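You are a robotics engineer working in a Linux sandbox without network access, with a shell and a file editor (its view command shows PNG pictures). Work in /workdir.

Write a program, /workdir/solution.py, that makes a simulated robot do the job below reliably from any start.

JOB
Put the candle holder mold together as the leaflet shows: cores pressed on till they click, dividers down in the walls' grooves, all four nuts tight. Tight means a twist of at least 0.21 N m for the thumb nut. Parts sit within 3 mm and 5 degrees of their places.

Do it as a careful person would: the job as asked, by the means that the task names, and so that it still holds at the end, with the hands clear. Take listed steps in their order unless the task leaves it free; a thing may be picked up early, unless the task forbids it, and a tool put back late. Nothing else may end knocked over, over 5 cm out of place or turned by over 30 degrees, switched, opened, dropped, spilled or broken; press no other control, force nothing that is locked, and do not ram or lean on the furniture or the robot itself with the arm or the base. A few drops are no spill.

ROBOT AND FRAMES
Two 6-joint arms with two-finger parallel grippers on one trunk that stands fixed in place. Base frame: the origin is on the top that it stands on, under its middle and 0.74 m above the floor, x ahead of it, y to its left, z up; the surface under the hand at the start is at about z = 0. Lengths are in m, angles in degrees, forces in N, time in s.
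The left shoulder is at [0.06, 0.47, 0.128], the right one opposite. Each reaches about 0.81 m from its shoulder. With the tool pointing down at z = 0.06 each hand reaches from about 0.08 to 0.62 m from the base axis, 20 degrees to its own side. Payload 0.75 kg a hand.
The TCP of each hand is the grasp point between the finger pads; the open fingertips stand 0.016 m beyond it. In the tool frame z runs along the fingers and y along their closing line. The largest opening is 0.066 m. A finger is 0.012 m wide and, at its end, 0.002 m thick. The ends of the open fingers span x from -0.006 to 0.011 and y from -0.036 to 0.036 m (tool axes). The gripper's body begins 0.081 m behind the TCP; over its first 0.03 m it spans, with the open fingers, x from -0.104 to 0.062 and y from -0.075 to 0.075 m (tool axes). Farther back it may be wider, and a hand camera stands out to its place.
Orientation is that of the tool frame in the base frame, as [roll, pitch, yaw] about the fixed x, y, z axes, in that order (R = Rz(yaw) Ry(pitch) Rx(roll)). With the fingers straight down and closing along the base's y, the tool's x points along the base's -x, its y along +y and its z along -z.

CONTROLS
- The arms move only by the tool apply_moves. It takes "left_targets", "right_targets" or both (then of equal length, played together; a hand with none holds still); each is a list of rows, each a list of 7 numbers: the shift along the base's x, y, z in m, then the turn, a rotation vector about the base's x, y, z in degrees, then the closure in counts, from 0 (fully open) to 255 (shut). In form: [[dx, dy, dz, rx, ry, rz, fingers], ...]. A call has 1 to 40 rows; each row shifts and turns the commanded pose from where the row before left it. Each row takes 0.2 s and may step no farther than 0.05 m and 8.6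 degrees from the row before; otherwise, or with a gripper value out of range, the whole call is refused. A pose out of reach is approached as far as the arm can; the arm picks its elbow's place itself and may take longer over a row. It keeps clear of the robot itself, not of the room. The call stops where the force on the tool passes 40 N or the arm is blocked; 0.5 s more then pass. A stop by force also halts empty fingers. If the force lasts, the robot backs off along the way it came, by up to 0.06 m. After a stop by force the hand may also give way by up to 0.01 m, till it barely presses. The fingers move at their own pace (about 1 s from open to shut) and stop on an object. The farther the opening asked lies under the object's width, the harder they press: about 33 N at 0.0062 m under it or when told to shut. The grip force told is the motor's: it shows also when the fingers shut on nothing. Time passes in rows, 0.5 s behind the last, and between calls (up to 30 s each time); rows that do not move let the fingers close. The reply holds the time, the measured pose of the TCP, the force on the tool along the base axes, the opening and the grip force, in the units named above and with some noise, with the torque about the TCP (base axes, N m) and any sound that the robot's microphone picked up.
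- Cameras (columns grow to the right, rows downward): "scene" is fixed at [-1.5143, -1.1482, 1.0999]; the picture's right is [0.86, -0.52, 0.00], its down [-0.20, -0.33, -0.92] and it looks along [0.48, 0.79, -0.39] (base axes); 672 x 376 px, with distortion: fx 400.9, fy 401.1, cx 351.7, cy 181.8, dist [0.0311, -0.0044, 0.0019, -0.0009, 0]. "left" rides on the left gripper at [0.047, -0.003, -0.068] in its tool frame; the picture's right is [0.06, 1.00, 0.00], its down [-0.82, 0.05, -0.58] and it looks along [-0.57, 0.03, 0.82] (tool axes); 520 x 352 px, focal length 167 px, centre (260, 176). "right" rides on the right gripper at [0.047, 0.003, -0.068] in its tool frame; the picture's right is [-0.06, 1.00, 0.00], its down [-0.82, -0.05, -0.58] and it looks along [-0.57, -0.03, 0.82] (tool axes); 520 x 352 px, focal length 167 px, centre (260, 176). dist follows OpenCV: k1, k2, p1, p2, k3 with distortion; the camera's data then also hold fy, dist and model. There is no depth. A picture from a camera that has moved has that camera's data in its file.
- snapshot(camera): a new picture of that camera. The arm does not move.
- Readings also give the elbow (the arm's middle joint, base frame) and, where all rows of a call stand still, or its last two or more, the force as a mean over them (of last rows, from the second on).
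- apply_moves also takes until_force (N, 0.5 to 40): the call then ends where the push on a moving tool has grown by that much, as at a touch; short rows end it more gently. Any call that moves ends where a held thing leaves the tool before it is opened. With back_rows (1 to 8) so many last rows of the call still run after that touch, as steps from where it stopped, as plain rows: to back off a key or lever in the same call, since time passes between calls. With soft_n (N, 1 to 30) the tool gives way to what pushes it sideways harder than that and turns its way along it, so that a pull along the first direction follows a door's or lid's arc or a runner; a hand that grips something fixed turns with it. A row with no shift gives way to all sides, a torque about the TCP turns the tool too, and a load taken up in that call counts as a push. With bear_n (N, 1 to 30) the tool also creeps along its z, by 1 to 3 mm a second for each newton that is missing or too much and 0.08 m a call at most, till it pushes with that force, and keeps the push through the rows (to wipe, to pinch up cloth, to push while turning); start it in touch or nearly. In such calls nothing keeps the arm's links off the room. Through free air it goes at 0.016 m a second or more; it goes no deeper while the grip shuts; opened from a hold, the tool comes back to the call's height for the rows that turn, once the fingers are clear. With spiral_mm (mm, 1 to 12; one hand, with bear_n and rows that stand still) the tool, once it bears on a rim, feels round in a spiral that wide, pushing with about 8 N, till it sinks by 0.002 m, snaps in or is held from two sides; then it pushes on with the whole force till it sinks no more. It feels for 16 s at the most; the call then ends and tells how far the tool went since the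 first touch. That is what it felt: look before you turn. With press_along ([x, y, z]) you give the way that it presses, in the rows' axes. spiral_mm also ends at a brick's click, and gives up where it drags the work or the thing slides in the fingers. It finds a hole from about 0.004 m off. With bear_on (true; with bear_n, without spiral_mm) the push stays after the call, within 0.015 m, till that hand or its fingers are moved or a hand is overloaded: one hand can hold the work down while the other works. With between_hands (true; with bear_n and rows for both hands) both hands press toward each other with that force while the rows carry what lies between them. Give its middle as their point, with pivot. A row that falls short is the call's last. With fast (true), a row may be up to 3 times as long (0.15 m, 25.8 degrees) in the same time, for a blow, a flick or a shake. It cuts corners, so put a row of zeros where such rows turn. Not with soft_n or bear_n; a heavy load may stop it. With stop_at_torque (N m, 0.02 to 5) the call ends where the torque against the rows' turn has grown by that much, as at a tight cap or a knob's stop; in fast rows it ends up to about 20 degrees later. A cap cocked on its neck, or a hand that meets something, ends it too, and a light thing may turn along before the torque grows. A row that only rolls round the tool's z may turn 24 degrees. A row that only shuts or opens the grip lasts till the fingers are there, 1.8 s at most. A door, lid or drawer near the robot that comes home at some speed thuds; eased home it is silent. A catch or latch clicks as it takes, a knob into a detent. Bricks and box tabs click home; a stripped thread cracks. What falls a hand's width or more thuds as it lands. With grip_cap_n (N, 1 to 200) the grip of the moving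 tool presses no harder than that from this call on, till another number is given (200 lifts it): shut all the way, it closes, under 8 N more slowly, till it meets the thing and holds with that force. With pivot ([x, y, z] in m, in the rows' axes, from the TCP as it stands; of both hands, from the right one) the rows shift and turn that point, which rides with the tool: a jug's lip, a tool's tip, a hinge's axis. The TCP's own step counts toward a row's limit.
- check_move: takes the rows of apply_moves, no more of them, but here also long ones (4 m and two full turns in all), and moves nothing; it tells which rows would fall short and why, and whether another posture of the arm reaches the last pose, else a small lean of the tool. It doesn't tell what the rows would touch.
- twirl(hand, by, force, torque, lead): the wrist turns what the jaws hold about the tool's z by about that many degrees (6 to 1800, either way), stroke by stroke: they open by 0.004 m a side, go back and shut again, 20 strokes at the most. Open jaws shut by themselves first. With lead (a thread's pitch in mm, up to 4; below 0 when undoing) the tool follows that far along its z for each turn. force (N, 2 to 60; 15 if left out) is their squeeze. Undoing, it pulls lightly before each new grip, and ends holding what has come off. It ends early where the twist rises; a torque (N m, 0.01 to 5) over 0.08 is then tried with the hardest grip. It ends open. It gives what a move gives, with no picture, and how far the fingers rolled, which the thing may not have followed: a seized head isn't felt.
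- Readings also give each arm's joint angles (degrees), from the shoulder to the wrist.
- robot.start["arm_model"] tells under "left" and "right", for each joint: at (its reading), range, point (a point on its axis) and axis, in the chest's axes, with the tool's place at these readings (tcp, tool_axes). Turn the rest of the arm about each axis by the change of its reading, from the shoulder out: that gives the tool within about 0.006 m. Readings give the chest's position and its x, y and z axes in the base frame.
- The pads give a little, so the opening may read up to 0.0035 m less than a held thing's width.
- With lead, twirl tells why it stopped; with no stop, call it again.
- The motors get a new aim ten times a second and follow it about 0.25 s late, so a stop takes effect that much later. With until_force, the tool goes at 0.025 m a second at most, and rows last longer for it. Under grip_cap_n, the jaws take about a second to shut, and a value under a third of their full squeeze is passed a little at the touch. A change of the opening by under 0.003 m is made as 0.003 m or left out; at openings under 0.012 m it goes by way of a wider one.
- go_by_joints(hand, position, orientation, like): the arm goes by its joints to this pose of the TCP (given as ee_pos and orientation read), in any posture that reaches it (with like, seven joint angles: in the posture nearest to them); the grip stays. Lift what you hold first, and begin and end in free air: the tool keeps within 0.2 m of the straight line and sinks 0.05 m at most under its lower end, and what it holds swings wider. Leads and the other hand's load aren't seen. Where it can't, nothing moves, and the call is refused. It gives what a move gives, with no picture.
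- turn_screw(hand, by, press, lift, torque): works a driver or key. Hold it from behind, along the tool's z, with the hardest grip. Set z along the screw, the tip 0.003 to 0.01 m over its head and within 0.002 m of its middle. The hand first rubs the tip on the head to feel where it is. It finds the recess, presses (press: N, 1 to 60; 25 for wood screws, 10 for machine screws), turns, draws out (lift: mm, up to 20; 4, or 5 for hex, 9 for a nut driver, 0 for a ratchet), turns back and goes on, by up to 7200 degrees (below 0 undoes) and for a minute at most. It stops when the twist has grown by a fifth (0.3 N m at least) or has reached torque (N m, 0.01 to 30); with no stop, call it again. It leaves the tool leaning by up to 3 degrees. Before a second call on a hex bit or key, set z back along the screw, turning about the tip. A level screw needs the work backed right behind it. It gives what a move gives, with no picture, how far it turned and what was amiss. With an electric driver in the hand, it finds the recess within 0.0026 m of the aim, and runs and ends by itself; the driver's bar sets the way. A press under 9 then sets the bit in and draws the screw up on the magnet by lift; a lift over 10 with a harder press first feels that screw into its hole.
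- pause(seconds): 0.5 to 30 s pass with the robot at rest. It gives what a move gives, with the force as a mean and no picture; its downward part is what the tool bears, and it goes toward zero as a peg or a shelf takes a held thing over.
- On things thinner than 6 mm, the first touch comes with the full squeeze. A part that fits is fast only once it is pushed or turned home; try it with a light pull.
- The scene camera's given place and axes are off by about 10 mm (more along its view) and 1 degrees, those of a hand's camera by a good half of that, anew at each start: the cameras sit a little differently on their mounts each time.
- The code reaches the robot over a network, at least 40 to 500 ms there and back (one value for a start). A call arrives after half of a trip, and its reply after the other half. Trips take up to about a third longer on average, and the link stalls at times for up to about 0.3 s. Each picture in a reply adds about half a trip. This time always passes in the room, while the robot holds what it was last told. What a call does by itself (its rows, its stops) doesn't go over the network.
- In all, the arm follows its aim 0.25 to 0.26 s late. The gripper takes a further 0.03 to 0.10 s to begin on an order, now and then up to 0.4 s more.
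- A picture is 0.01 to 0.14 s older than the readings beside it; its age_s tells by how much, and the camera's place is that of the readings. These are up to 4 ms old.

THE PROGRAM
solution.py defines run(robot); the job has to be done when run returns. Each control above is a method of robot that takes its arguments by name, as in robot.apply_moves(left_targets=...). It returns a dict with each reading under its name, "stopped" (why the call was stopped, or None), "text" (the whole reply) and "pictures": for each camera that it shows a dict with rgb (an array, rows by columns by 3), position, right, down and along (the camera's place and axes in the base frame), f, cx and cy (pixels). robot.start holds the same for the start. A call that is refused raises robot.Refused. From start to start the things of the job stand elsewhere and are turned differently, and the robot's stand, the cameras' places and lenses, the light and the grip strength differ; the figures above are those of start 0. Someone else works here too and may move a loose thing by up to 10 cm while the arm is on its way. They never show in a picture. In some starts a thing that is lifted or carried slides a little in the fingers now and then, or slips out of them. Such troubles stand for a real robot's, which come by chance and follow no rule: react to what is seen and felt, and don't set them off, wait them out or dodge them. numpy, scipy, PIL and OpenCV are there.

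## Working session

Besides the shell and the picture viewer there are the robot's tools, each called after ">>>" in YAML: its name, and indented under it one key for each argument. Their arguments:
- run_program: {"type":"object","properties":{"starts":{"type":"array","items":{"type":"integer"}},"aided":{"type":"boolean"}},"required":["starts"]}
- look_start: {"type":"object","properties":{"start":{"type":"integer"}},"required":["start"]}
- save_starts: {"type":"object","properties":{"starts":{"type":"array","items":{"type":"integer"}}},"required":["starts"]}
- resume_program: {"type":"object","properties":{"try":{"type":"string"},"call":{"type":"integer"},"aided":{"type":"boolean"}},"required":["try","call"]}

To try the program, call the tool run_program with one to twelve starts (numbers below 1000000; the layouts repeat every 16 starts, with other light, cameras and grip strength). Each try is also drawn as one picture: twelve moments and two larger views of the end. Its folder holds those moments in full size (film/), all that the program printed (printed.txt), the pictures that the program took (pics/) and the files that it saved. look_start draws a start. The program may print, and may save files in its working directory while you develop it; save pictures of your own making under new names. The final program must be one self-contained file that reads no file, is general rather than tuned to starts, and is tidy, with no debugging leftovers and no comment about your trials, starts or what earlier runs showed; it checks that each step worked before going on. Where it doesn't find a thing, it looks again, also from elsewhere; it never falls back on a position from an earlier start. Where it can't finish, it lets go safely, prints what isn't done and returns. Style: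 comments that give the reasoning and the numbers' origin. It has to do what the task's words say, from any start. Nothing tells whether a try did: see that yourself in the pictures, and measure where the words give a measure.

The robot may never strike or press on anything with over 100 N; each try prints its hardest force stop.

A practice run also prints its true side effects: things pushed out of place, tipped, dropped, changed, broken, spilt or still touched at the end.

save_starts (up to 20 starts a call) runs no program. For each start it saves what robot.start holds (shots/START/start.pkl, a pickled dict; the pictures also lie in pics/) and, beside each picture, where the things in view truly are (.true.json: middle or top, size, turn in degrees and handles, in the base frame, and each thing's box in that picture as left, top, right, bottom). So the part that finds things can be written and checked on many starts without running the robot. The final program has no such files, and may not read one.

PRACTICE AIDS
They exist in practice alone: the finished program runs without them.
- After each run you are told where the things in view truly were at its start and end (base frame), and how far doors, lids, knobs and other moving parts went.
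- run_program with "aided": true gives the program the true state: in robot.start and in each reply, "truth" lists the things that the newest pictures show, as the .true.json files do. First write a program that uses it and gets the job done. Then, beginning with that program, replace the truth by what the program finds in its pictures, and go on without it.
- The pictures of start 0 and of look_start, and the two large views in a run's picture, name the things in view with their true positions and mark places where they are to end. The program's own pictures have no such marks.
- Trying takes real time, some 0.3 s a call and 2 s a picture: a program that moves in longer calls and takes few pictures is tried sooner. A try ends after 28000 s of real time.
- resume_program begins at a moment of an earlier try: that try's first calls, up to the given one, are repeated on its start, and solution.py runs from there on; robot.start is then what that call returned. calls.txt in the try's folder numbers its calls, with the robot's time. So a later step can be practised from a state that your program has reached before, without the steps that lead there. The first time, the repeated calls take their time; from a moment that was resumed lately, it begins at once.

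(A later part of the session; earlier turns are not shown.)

>>> run_program:
  starts: [5]
  aided: true

```text
start 5: the program ran to its end; ended at 33 s after 26 calls; force stops 0; side effects: none; picture: runs/003_start5/film.png
truly, at the start (base frame, m): mold base plate middle [0.33, -0.01, 0.038], turned -91.0 degrees; grooved mold wall middle [0.358, 0.218, 0.02], turned -177.0 degrees; grooved mold wall middle [0.413, 0.314, 0.02], turned -174.0 degrees; mold divider middle [0.271, -0.255, 0.026], turned -90.0 degrees; mold divider middle [0.307, -0.255, 0.026], turned -90.0 degrees; mold divider middle [0.343, -0.255, 0.026], turned -90.0 degrees; mold divider middle [0.379, -0.255, 0.026], turned -90.0 degrees; round mold core middle [0.469, 0.078, 0.009], turned 5.0 degrees; round mold core middle [0.476, 0.012, 0.009], turned -31.0 degrees; round mold core middle [0.484, 0.154, 0.009], turned -160.0 degrees; thumb nut middle [0.33, -0.365, 0.007], turned -37.0 degrees; thumb nut middle [0.47, -0.227, 0.007], turned -17.0 degrees; thumb nut middle [0.418, -0.395, 0.007], turned 80.0 degrees; thumb nut middle [0.185, -0.058, 0.007], turned 51.0 degrees; leaflet middle [0.638, -0.059, 0.133], turned -91.0 degrees; large mixing cup middle [0.62, -0.49, 0.054], turned 131.0 degrees
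truly, at the end (base frame, m): mold base plate middle [0.33, -0.01, 0.038], turned -91.0 degrees; grooved mold wall middle [0.358, 0.218, 0.02], turned -177.0 degrees; grooved mold wall middle [0.413, 0.314, 0.02], turned -174.0 degrees; mold divider middle [0.271, -0.255, 0.026], turned -90.0 degrees; mold divider middle [0.307, -0.255, 0.026], turned -90.0 degrees; mold divider middle [0.343, -0.255, 0.026], turned -90.0 degrees; mold divider middle [0.379, -0.255, 0.026], turned -90.0 degrees; round mold core middle [0.469, 0.078, 0.009], turned 5.0 degrees; round mold core middle [0.476, 0.012, 0.009], turned -31.0 degrees; round mold core middle [0.484, 0.154, 0.009], turned -160.0 degrees; thumb nut middle [0.33, -0.365, 0.007], turned -37.0 degrees; thumb nut middle [0.418, -0.395, 0.007], turned 80.0 degrees; thumb nut middle [0.185, -0.058, 0.007], turned 51.0 degrees; poured mosaic piece middle [0.26, 0.454, 0.008], turned -120.0 degrees; poured mosaic piece middle [0.366, 0.456, 0.008], turned -75.0 degrees; poured mosaic piece middle [0.26, 0.555, 0.008], turned -20.0 degrees
: [0.0, -0.3, -0.4]
right_ft_torque: [-0.02, 0.03, -0.01]
right_gripper_width: 0.066
right_grasp_force: 0.1
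right_joint angles: [29.1, -10.1, 0.0, 87.0, 0.0, 104.2, 28.8]
right_elbow: [0.0648, -0.4669, 0.4339]
left joints allow a turn about the tool's z of: [230.0, -110.0]
chest position: [-0.0002, 0.0, 0.128]
chest axes: [[1.0, 0.0, 0.0], [0.0, 1.0, 0.0], [0.0, 0.0, 1.0]]
snap 1.03 ['stopped', 'text', 'taken', 'truth', 'pictures']
taken
go left [0.45 0.06 0.14] -> [0.4492, 0.0605, 0.1345] [179.9, 19.6, -180.0] [1.2, -2.9, 0.2] None [] 1.15 4.0
snap 0.71 ['stopped', 'text', 'taken', 'truth', 'pictures']
go left [ 0.45 -0.12  0.14] -> [0.4477, -0.0047, 0.1369] [180.0, 19.5, 179.7] [-1.4, 1.3, 0.4] None [] 0.65 6.4
snap 1.1 ['stopped', 'text', 'taken', 'truth', 'pictures']
go left [ 0.47 -0.04  0.1 ] -> [0.47, 0.0777, 0.0893] [178.2, 58.7, 178.1] [1.2, -3.3, -1.7] None [] 1.54 9.1
snap 0.77 ['stopped', 'text', 'taken', 'truth', 'pictures']
go left [0.4 0.  0.2] -> [0.3971, 0.1149, 0.2018] [-179.6, 0.2, 179.9] [-2.1, 2.8, -0.7] None [] 1.38 12.3
snap 0.95 ['stopped', 'text', 'taken', 'truth', 'pictures']
go left [0.4  0.   0.13] -> [0.3972, 0.1141, 0.1321] [-179.5, 0.0, 179.9] [1.0, -1.2, 0.5] None [] 0.91 14.5
snap 0.64 ['stopped', 'text', 'taken', 'truth', 'pictures']
go left [0.4  0.12 0.1 ] -> [0.3957, 0.2336, 0.098] [-179.8, -0.7, -179.7] [2.6, -0.6, 0.2] None [] 1.13 17.1
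snap 0.64 ['stopped', 'text', 'taken', 'truth', 'pictures']
go left [0.3  0.12 0.1 ] -> [0.2979, 0.2353, 0.1026] [-179.6, -0.4, -179.9] [1.7, -1.7, -0.4] None [] 1.42 19.4
snap 0.67 ['stopped', 'text', 'taken', 'truth', 'pictures']
go left [0.38 0.22 0.1 ] -> [0.3726, 0.3357, 0.1036] [-179.2, -0.3, -179.8] [-1.5, 0.5, -0.6] None [] 1.11 22.0
snap 0.69 ['stopped', 'text', 'taken', 'truth', 'pictures']
go left [0.3  0.22 0.08] -> [0.2986, 0.3364, 0.0859] [-179.2, -0.4, -179.9] [2.3, -0.2, 0.5] None [] 0.82 24.1
snap 0.93 ['stopped', 'text', 'taken', 'truth', 'pictures']
go left [0.3  0.22 0.08] -> [0.2977, 0.3369, 0.0853] [-179.2, -0.4, -179.9] [0.8, -1.0, -0.7] None [] 1.07 26.7
snap 0.66 ['stopped', 'text', 'taken', 'truth', 'pictures']
go right [ 0.38  -0.255  0.12 ] -> [0.379, -0.2575, 0.1234] [179.9, 0.2, -179.8] [0.3, -0.1, 0.6] None [] 1.39 29.7
snap 0.95 ['stopped', 'text', 'taken', 'truth', 'pictures']
go right [ 0.35  -0.365  0.05 ] -> [0.3489, -0.3652, 0.0488] [-179.9, -0.5, -180.0] [1.7, 1.1, -0.9] None [] 0.85 32.2
snap 0.59 ['stopped', 'text', 'taken', 'truth', 'pictures']
```

```bash
cd /workdir; ls -R runs/003_start5 | head -80; head -c 6000 runs/003_start5/printed.txt; cat runs/003_start5/calls.txt | cut -c1-200
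```

```text
runs/003_start5:
calls.txt
film
film.png
log.pkl
pics
printed.txt
solution.py

runs/003_start5/film:
00_0s.png
01_6s.png
02_6s.png
03_12s.png
04_12s.png
05_17s.png
06_17s.png
07_24s.png
08_24s.png
09_30s.png
10_30s.png
11_33s.png

runs/003_start5/pics:
000_left.json
000_left.png
000_right.json
000_right.png
000_scene.json
000_scene.png
002_left.json
002_left.png
004_left.json
004_left.png
007_left.json
007_left.png
009_left.json
009_left.png
012_left.json
012_left.png
014_left.json
014_left.png
016_left.json
016_left.png
019_left.json
019_left.png
021_left.json
021_left.png
024_left.json
024_left.png
026_left.json
026_left.png
029_right.json
029_right.png
031_right.json
031_right.png
/workdir/runs/003_start5 ['.link', 'solution.py', 'printed.txt', 'pics'] True 3.13.15 (main, Aug  5 2026, 12:25:43) [GCC 15.3.0] 2
['Refused', 'start']
[{'name': 'mold base plate', 'centre': [0.33, -0.01, 0.038], 'size': [0.29, 0.124, 0.075], 'yaw': -91.0, 'tilt': 0, 'foot_top_z': [0.0, 0.075]}, {'name': 'grooved mold wall', 'centre': [0.358, 0.218, 0.02], 'size': [0.28, 0.022, 0.04], 'yaw': -177.0, 'tilt': 0, 'foot_top_z': [0.0, 0.04]}, {'name': 'grooved mold wall', 'centre': [0.413, 0.314, 0.02], 'size': [0.28, 0.022, 0.04], 'yaw': -174.0, 'tilt': 0, 'foot_top_z': [0.0, 0.04]}, {'name': 'mold divider', 'centre': [0.271, -0.255, 0.026], 'size': [0.071, 0.006, 0.04], 'yaw': -90.0, 'tilt': 0, 'foot_top_z': [0.006, 0.046]}, {'name': 'mold divider', 'centre': [0.307, -0.255, 0.026], 'size': [0.071, 0.006, 0.04], 'yaw': -90.0, 'tilt': 0, 'foot_top_z': [0.006, 0.046]}, {'name': 'mold divider', 'centre': [0.343, -0.255, 0.026], 'size': [0.071, 0.006, 0.04], 'yaw': -90.0, 'tilt': 0, 'foot_top_z': [0.006, 0.046]}, {'name': 'mold divider', 'centre': [0.379, -0.255, 0.026], 'size': [0.071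, 0.006, 0.04], 'yaw': -90.0, 'tilt': 0, 'foot_top_z': [0.006, 0.046]}, {'name': 'round mold core', 'centre': [0.469, 0.078, 0.009], 'size': [0.04, 0.04, 0.018], 'yaw': 5.0, 'tilt': 0, 'foot_top_z': [0.0, 0.018]}, {'name': 'round mold core', 'centre': [0.476, 0.012, 0.009], 'size': [0.04, 0.04, 0.018], 'yaw': -31.0, 'tilt': 0, 'foot_top_z': [0.0, 0.018]}, {'name': 'round mold core', 'centre': [0.484, 0.154, 0.009], 'size': [0.04, 0.04, 0.018], 'yaw': -160.0, 'tilt': 0, 'foot_top_z': [0.0, 0.018]}, {'name': 'thumb nut', 'centre': [0.33, -0.365, 0.007], 'size': [0.029, 0.029, 0.014], 'yaw': -37.0, 'tilt': 0, 'foot_top_z': [0.0, 0.014]}, {'name': 'thumb nut', 'centre': [0.47, -0.227, 0.007], 'size': [0.029, 0.029, 0.014], 'yaw': -17.0, 'tilt': 0, 'foot_top_z': [0.0, 0.014]}, {'name': 'thumb nut', 'centre': [0.418, -0.395, 0.007], 'size': [0.029, 0.029, 0.014], 'yaw': 80.0, 'tilt': 0, 'foot_top_z': [0.0, 0.014]}, {'name': 'thumb nut', 'centre': [0.185, -0.058, 0.007], 'size': [0.029, 0.029, 0.014], 'yaw': 51.0, 'tilt': 0, 'foot_top_z': [0.0, 0.014]}, {'name': 'leaflet', 'centre': [0.638, -0.059, 0.133], 'size': [0.42, 0.193, 0.265], 'yaw': -91.0, 'tilt': 0, 'foot_top_z': [0.0, 0.265]}, {'name': 'large mixing cup', 'centre': [0.62, -0.49, 0.054], 'size': [0.082, 0.078, 0.108], 'yaw': 131.0, 'tilt': 0, 'foot_top_z': [0.0, 0.108]}]
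go left [0.42 0.02 0.2 ] -> [0.4163, 0.0183, 0.193] [179.3, 28.9, 178.8] [2.2, -3.7, 0.4] None [] 0.97 1.8
time_s: 1.8
left_ee_pos: [0.4163, 0.0183, 0.193]
left_orientation: [179.3, 28.9, 178.8]
left_force: [2.2, -3.7, 0.4]
left_ft_torque: [0.01, 0.02, 0.0]
left_gripper_width: 0.066
left_grasp_force: 0.1
left_joint angles: [60.1, 35.7, 0.0, 48.5, -25.1, 81.5, 59.6]
left_elbow: [0.171, 0.2759, 0.337]
right_ee_pos: [0.3175, -0.3269, 0.3024]
right_orientation: [-179.5, -0.8, -179.8]
right_force: [0.0, -0.3, -0.4]
right_ft_torque: [-0.02, 0.03, -0.01]
right_gripper_width: 0.066
right_grasp_force: 0.1
right_joint angles: [29.1, -10.1, 0.0, 87.0, 0.0, 104.2, 28.8]
right_elbow: [0.0648, -0.4669, 0.4339]
left joints allow a turn about the tool's z of: [230.0, -110.0]
chest position: [-0.0002, 0.0, 0.128]
chest axes: [[1.0, 0.0, 0.0], [0.0, 1.0, 0.0], [0.0, 0.0, 1.0]]
snap 1.03 ['stopped', 'text', 'taken', 'truth', 'pictures']
taken
go left [0.45 0.06 0.14] -> [0.4492, 0.0605, 0.1345] [179.9, 19.6, -180.0] [1.2, -2.9, 0.2] None [] 1.15 4.0
snap 0.71 ['stopped', 'text', 'taken', 'truth', 'pictures']
go left [ 0.45 -0.12  0.14] -> [0.4477, -0.0047, 0.1369] [180.0, 19.5, 179.7] [-1.4, 1.3, 0.4] None [] 0.65 6.4
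snap 1.1 ['stopped', 'text', 'taken', 'truth', 'pictures']
go left [ 0.47 -0.04  0.1 ] -> [0.47, 0.0777, 0.0893] [178.2, 58.7, 178.1] [1.2, -3.3, -1.7] None [] 1.54 9.1
snap 0.77 ['stopped', 'text', 'taken', 'truth', 'pictures']
go left [0.4 0.  0.2] -> [0.3971, 0.1149, 0.2018] [-179.6, 0.2, 179.9] [-2.1, 2.8, -0.7] None [] 1.38 12.3
snap 0.95 ['stopped', 'text', 'taken', 'truth', 'pictures']
go left [0.4  0.   0.13] -> [0.3972, 0.1141, 0.1321] [-179.5, 0.0, 179.9] [1.0, -1.2, 0.5] None [] 0.91 14.5
snap 0.64 ['stopped', 'text', 'taken', 'truth', 'pictures']
go left [0.4  0.12 0.1 ] -> [0.3957, 0.2336, 0.098] [-179.8, -0.7, -179.7] [2.6, -0.6, 0.2] None [] 1.13 17.1
snap 0.64 ['stopped', 'text', 'taken', 'truth', 'pictures']
go left [0.3  0.12 0.1 ] -> [0.2979, 0.2353, 0.1026] [-179.6, -0.4, -179.9] [1.7, -1.7, -0.4] None [] 1.42 19.4
snap 0.67 ['stopped', 'text', 'taken', 'truth', 'pictures']
go left [0.38 0.22 0.1 ] -> [0.3726, 0.3357, 0.1036] [-179.2, -0.3, -179.8] [-1.5, 0.5, -0.6] None [] 1.11 22.0
snap 0.69 ['stopped', 'text', 'taken', 'truth', 'pictures']
go left [0.3  0.22 0.08] -> [0.2986, 0.3364, 0.0859] [-179.2, -0.4, -179.9] [2.3, -0.2, 0.5] None [] 0.82 24.1
snap 0.93 ['stopped', 'text', 'taken', 'truth', 'pictures']
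go left [0.3  0.22 0.08] -> [0.2977, 0.3369, 0.0853] [-179.2, -0.4, -179.9] [0.8, -1.0, -0.7] None [] 1.07 26.7
snap 0.66 ['stopped', 'text', 'taken', 'truth', 'pictures']
go right [ 0.38  -0.255  0.12 ] -> [0.379, -0.2575, 0.1234] [179.9, 0.2, -179.8] [0.3, -0.1, 0.6] None [] 1.39 29.7
snap 0.95 ['stopped', 'text', 'taken', 'truth', 'pictures']
go right [ 0.35  -0.365  0.05 ] -> [0.3489, -0.3652, 0.0488] [-179.9, -0.5, -180.0] [1.7, 1.1, -0.9] None [] 0.85 32.2
snap 0.59 ['stopped', 'text', 'taken', 'truth', 'pictures']
1 1.8 s apply_moves
2 2.2 s snapshot
3 4.0 s apply_moves
4 4.5 s snapshot
5 6.4 s apply_moves
6 6.8 s snapshot
7 9.1 s apply_moves
8 9.6 s snapshot
9 12.3 s apply_moves
10 12.7 s snapshot
11 14.5 s apply_moves
12 14.9 s snapshot
13 17.1 s apply_moves
14 17.5 s snapshot
15 19.4 s apply_moves
16 19.9 s snapshot
17 22.0 s apply_moves
18 22.4 s snapshot
19 24.1 s apply_moves
20 24.5 s snapshot
21 26.7 s apply_moves
22 27.1 s snapshot
23 29.7 s apply_moves
24 30.1 s snapshot
25 32.2 s apply_moves
26 32.7 s snapshot
```

View /workdir/runs/003_start5/film.png

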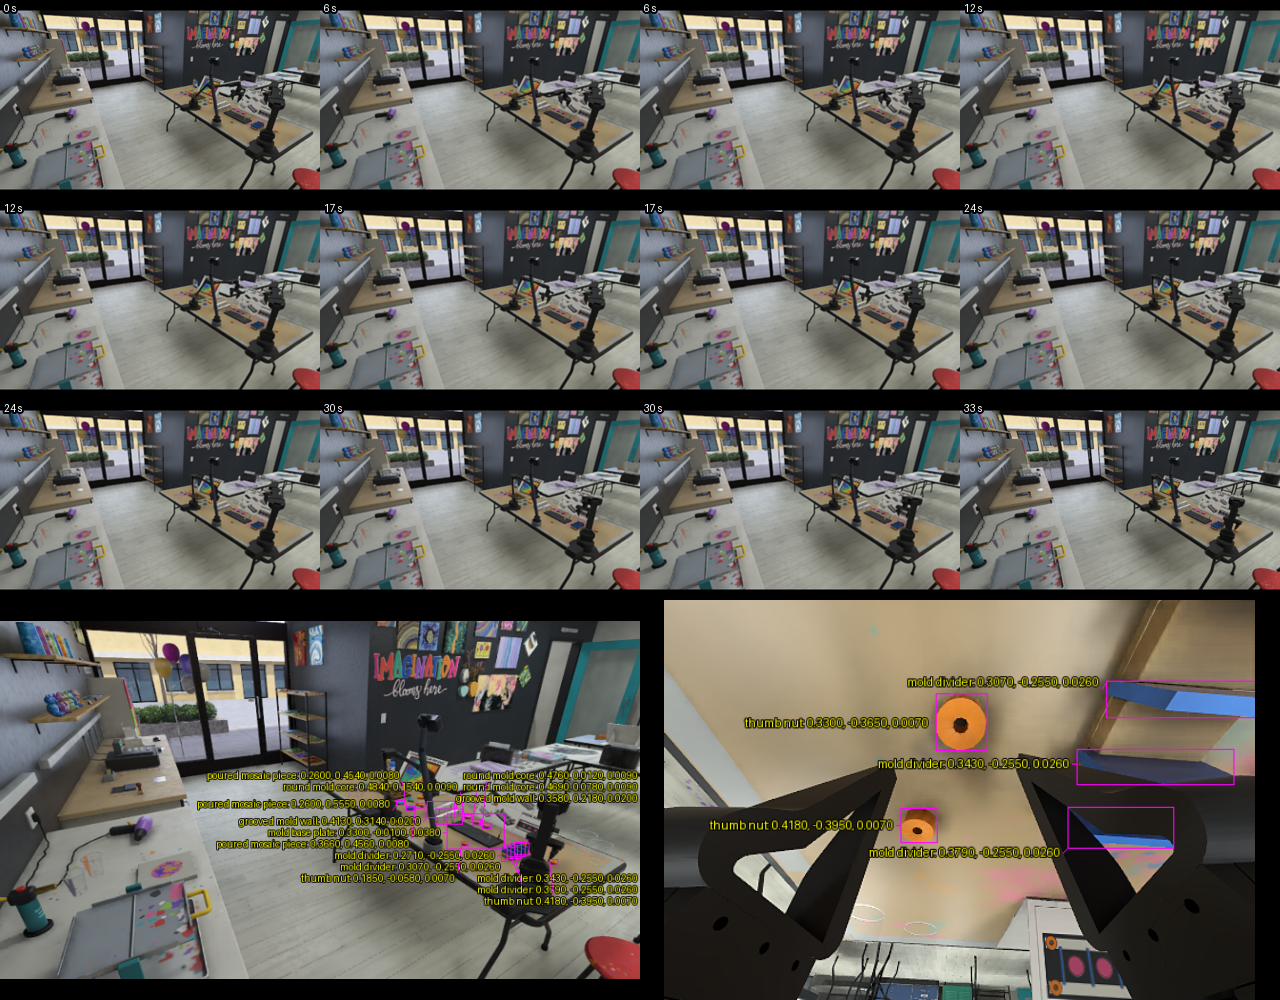

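```bash
cd /workdir; cat > tools/mont.py <<'E'
import sys, cv2, numpy as np
# usage: mont.py out scale cols files...
out,scale,cols=sys.argv[1],float(sys.argv[2]),int(sys.argv[3])
ims=[]
for f in sys.argv[4:]:
    rot=f.endswith('@'); f=f.rstrip('@')
    im=cv2.imread(f)
    if rot: im=im[::-1,::-1]
    im=cv2.resize(im,None,fx=scale,fy=scale,interpolation=cv2.INTER_CUBIC if scale>=1 else cv2.INTER_AREA)
    cv2.putText(im,f.split('/')[-1][:-4],(5,im.shape[0]-8),0,0.6,(0,255,255),2)
    ims.append(im)
h=max(i.shape[0] for i in ims); w=max(i.shape[1] for i in ims)
ims=[cv2.copyMakeBorder(i,0,h-i.shape[0],0,w-i.shape[1],cv2.BORDER_CONSTANT) for i in ims]
while len(ims)%cols: ims.append(np.zeros_like(ims[0]))
cv2.imwrite(out,np.vstack([np.hstack(ims[i:i+cols]) for i in range(0,len(ims),cols)]))
E
P=runs/003_start5/pics; python3 tools/mont.py tmp/a.png 1.9 2 $P/002_left.png@ $P/004_left.png@ $P/007_left.png@ $P/009_left.png@;  python3 tools/mont.py tmp/b.png 1.3 3 $P/012_left.png $P/014_left.png $P/016_left.png $P/019_left.png $P/021_left.png $P/024_left.png $P/026_left.png $P/029_right.png $P/031_right.png
```

```text
(no output)
```

View /workdir/tmp/a.png

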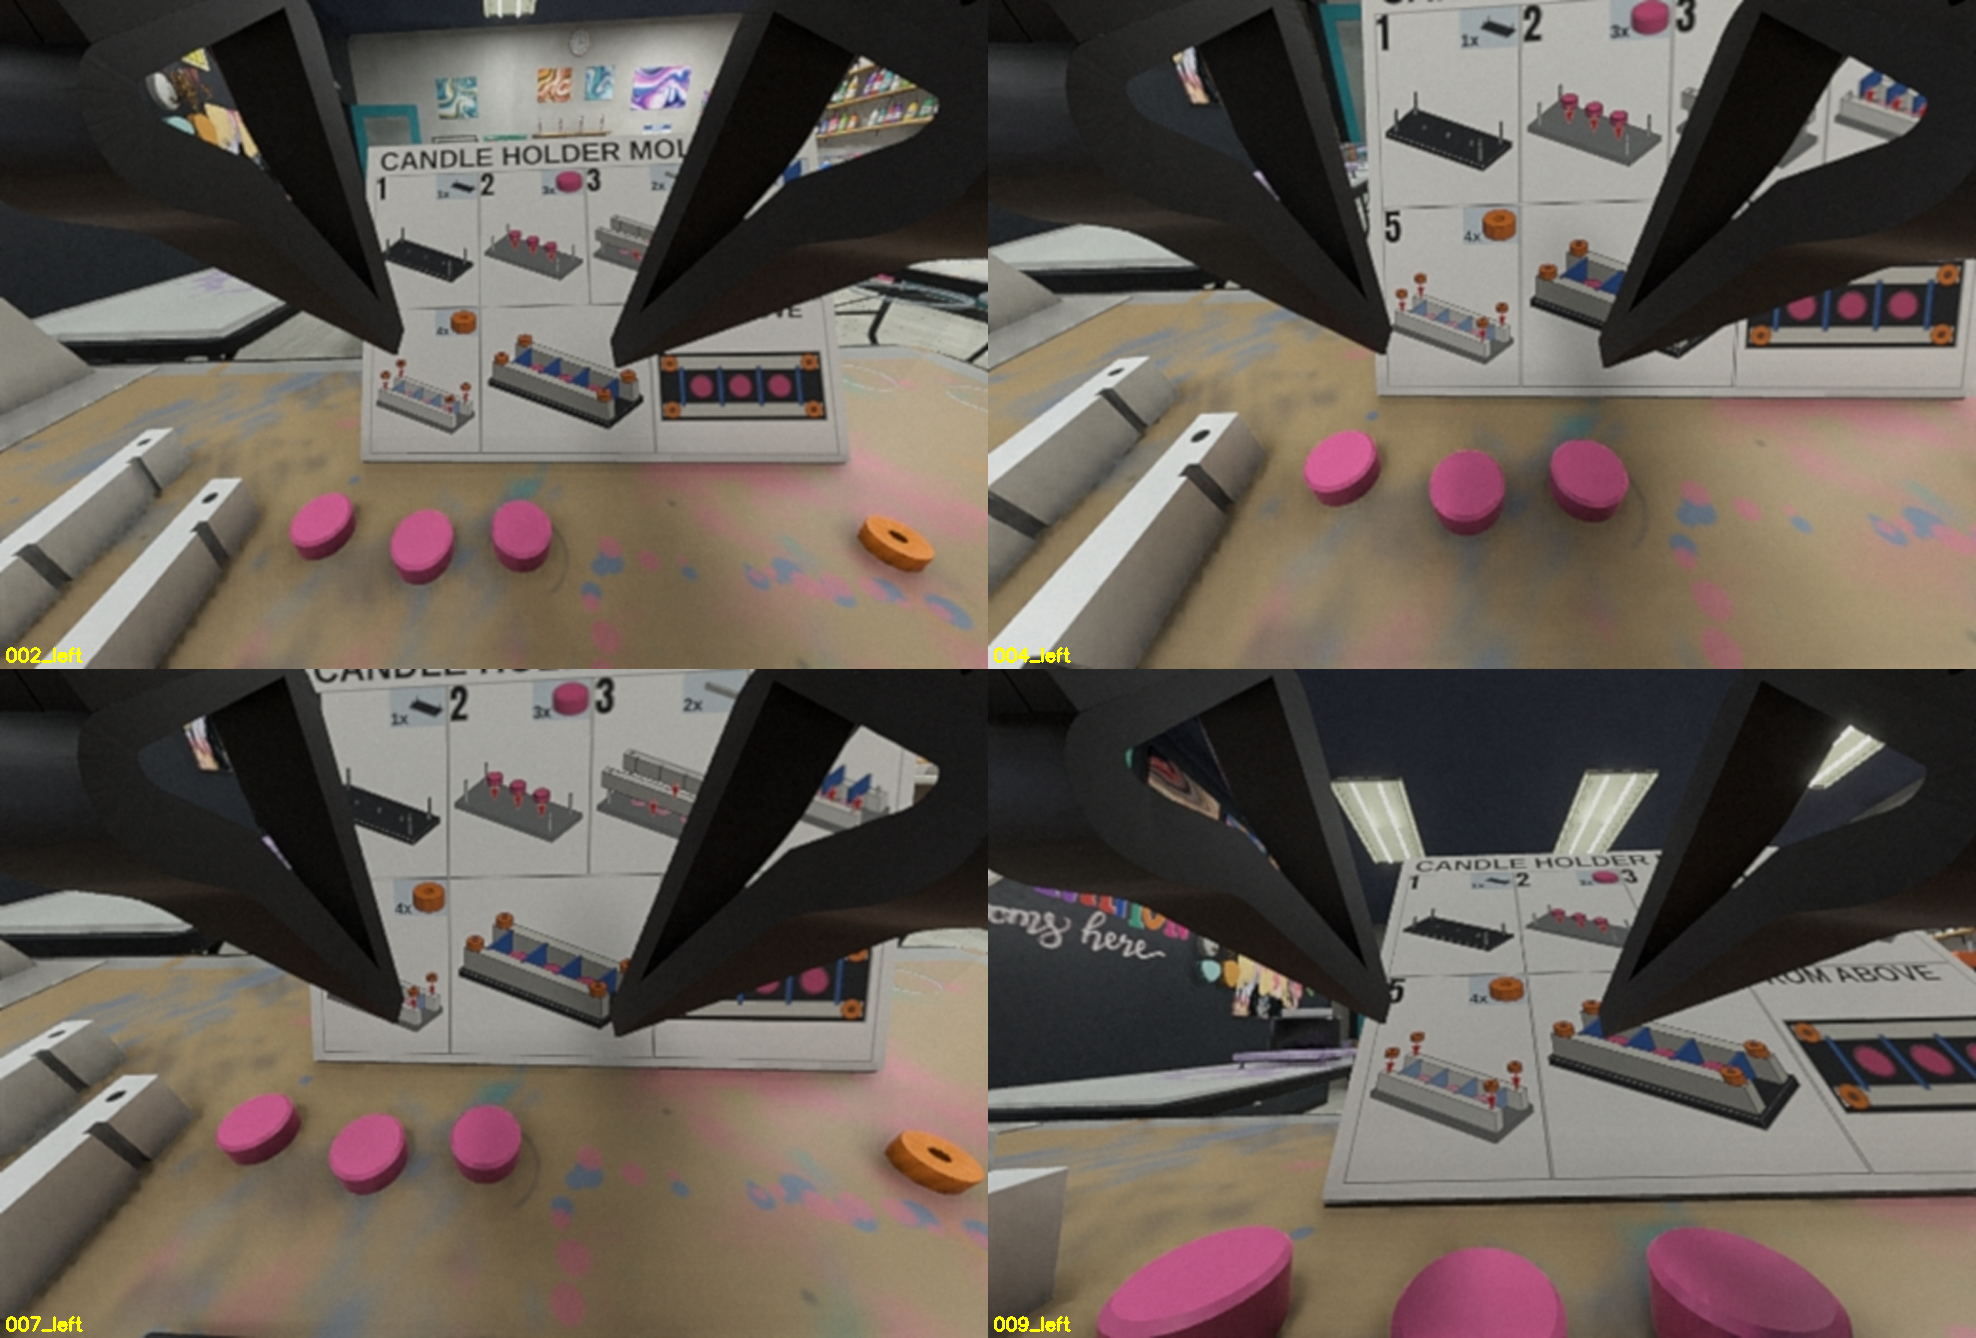

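View /workdir/tmp/b.png

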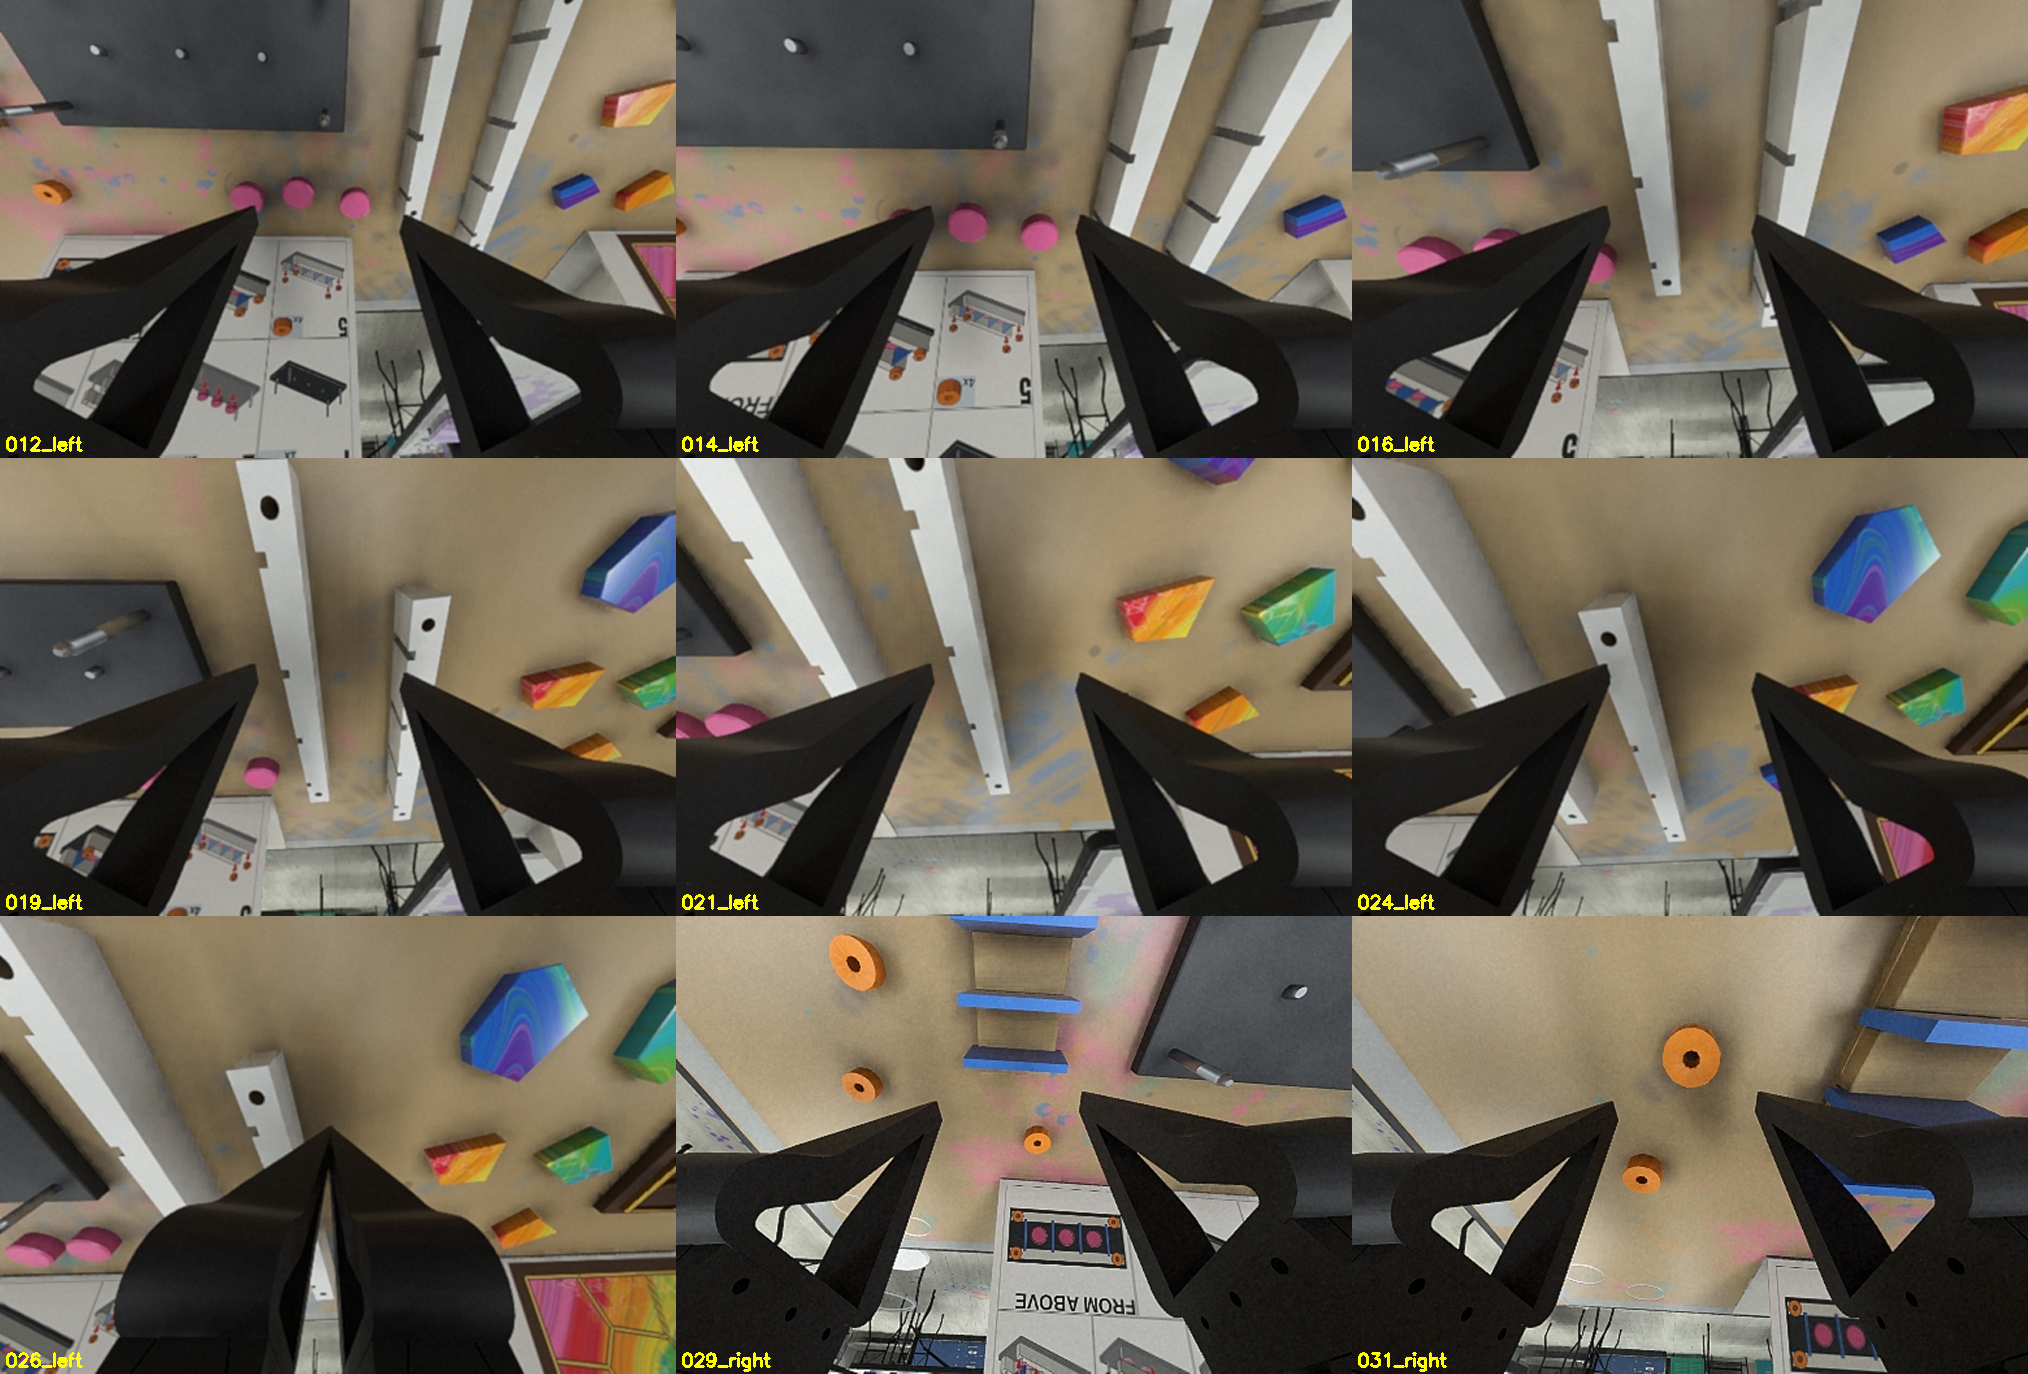

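```bash
cd /workdir; mkdir -p lib; cat > lib/kin.py <<'E'
import numpy as np
from scipy.spatial.transform import Rotation as Rot
DOWN=np.diag([-1.,1,-1])
def Rz(a): return Rot.from_euler('z',a,degrees=True).as_matrix()
def Ry(a): return Rot.from_euler('y',a,degrees=True).as_matrix()
def Rx(a): return Rot.from_euler('x',a,degrees=True).as_matrix()
def rv(w): return Rot.from_rotvec(w).as_matrix()
def lg(R): return Rot.from_matrix(R).as_rotvec()
def T(R=np.eye(3),p=(0,0,0)):
    M=np.eye(4); M[:3,:3]=R; M[:3,3]=p; return M
def inv(M): return T(M[:3,:3].T,-M[:3,:3].T@M[:3,3])
def pose(r,h): return T(Rot.from_euler('xyz',r[h+'_orientation'],degrees=True).as_matrix(),r[h+'_ee_pos'])
def campose(p):
    A=np.array([p['right'],p['down'],p['along']]).T
    u,_,vt=np.linalg.svd(A); return T(u@vt,p['position'])
SH={'left':np.array([0.06,0.47,0.128]),'right':np.array([0.06,-0.47,0.128])}
def reach(h,p,R): return np.linalg.norm(np.array(p)-0.2*R[:,2]-SH[h])
class Dev:
    def __init__(s,robot):
        s.robot=robot; s.r=robot.start; s.log=[('start',{},s.r)]
        s.cmd={h:pose(s.r,h) for h in SH}; s.g={h:0 for h in SH}
    def call(s,name,**kw):
        r=getattr(s.robot,name)(**kw); s.log.append((name,kw,r))
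        if 'left_ee_pos' in r: s.r=r
        return r
    def go(s,h,p,R,g=None,hold=0,step=0.03,**kw):
        if g is not None: s.g[h]=g
        p=np.array(p,float); C=s.cmd[h]
        d=p-C[:3,3]; w=np.degrees(lg(R@C[:3,:3].T))
        n=int(max(1,np.ceil(np.linalg.norm(d)/step),np.ceil(np.linalg.norm(w)/8)))
        r=s.call('apply_moves',**{h+'_targets':[[*(d/n),*(w/n),s.g[h]]]*n+[[0]*6+[s.g[h]]]*hold},**kw)
        s.cmd[h]=T(R,p)
        return r
    def snap(s,h): return s.call('snapshot',camera=h)
    def save(s):
        import pickle; pickle.dump(s.log,open('log.pkl','wb'))
E
cat > solution.py <<'E'
import sys; sys.path.insert(0,'/workdir/lib')
from kin import *
def run(robot):
    D=Dev(robot)
    pl=[t for t in robot.start['truth'] if 'plate' in t['name']][0]
    c=np.array(pl['centre']); c[2]=0
    rng=np.random.default_rng(1)
    park={'left':[0.25,0.40,0.25],'right':[0.25,-0.40,0.25]}
    for h in park: D.go(h,park[h],DOWN)
    for h,sg in (('left',1),('right',-1)):
        yaws=np.linspace(-150,40,22)*sg
        for yaw in yaws:
            for k in range(2000):
                R=Rz(yaw)@Rx(rng.uniform(-12,12))@Ry(rng.uniform(-25,15))@DOWN
                p=np.array([rng.uniform(0.15,0.42),sg*rng.uniform(-0.08,0.3),rng.uniform(0.13,0.24)])
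                if reach(h,p,R)>0.595 or np.hypot(p[0],p[1])<0.22: continue
                cam=p+R@[0.047,0,-0.068]; al=R@[-0.57,0,0.82]; dn=R@[-0.82,0,-0.58]; rt=R@[0,1,0]
                d=c-cam; u=167*(d@rt)/(d@al); v=167*(d@dn)/(d@al)
                if d@al>0 and abs(u)<110 and -130<v<-50: break
            else: print('none',h,yaw); continue
            r=D.go(h,p,R,hold=2); print(h,np.round(p,4),r[h+'_ee_pos'],r['stopped'],r[h+'_joint angles'],r[h+'_force'])
            D.snap(h)
        D.go(h,park[h],Rz(-50*sg)@DOWN)
    D.save()
E
```

```text
(no output)
```

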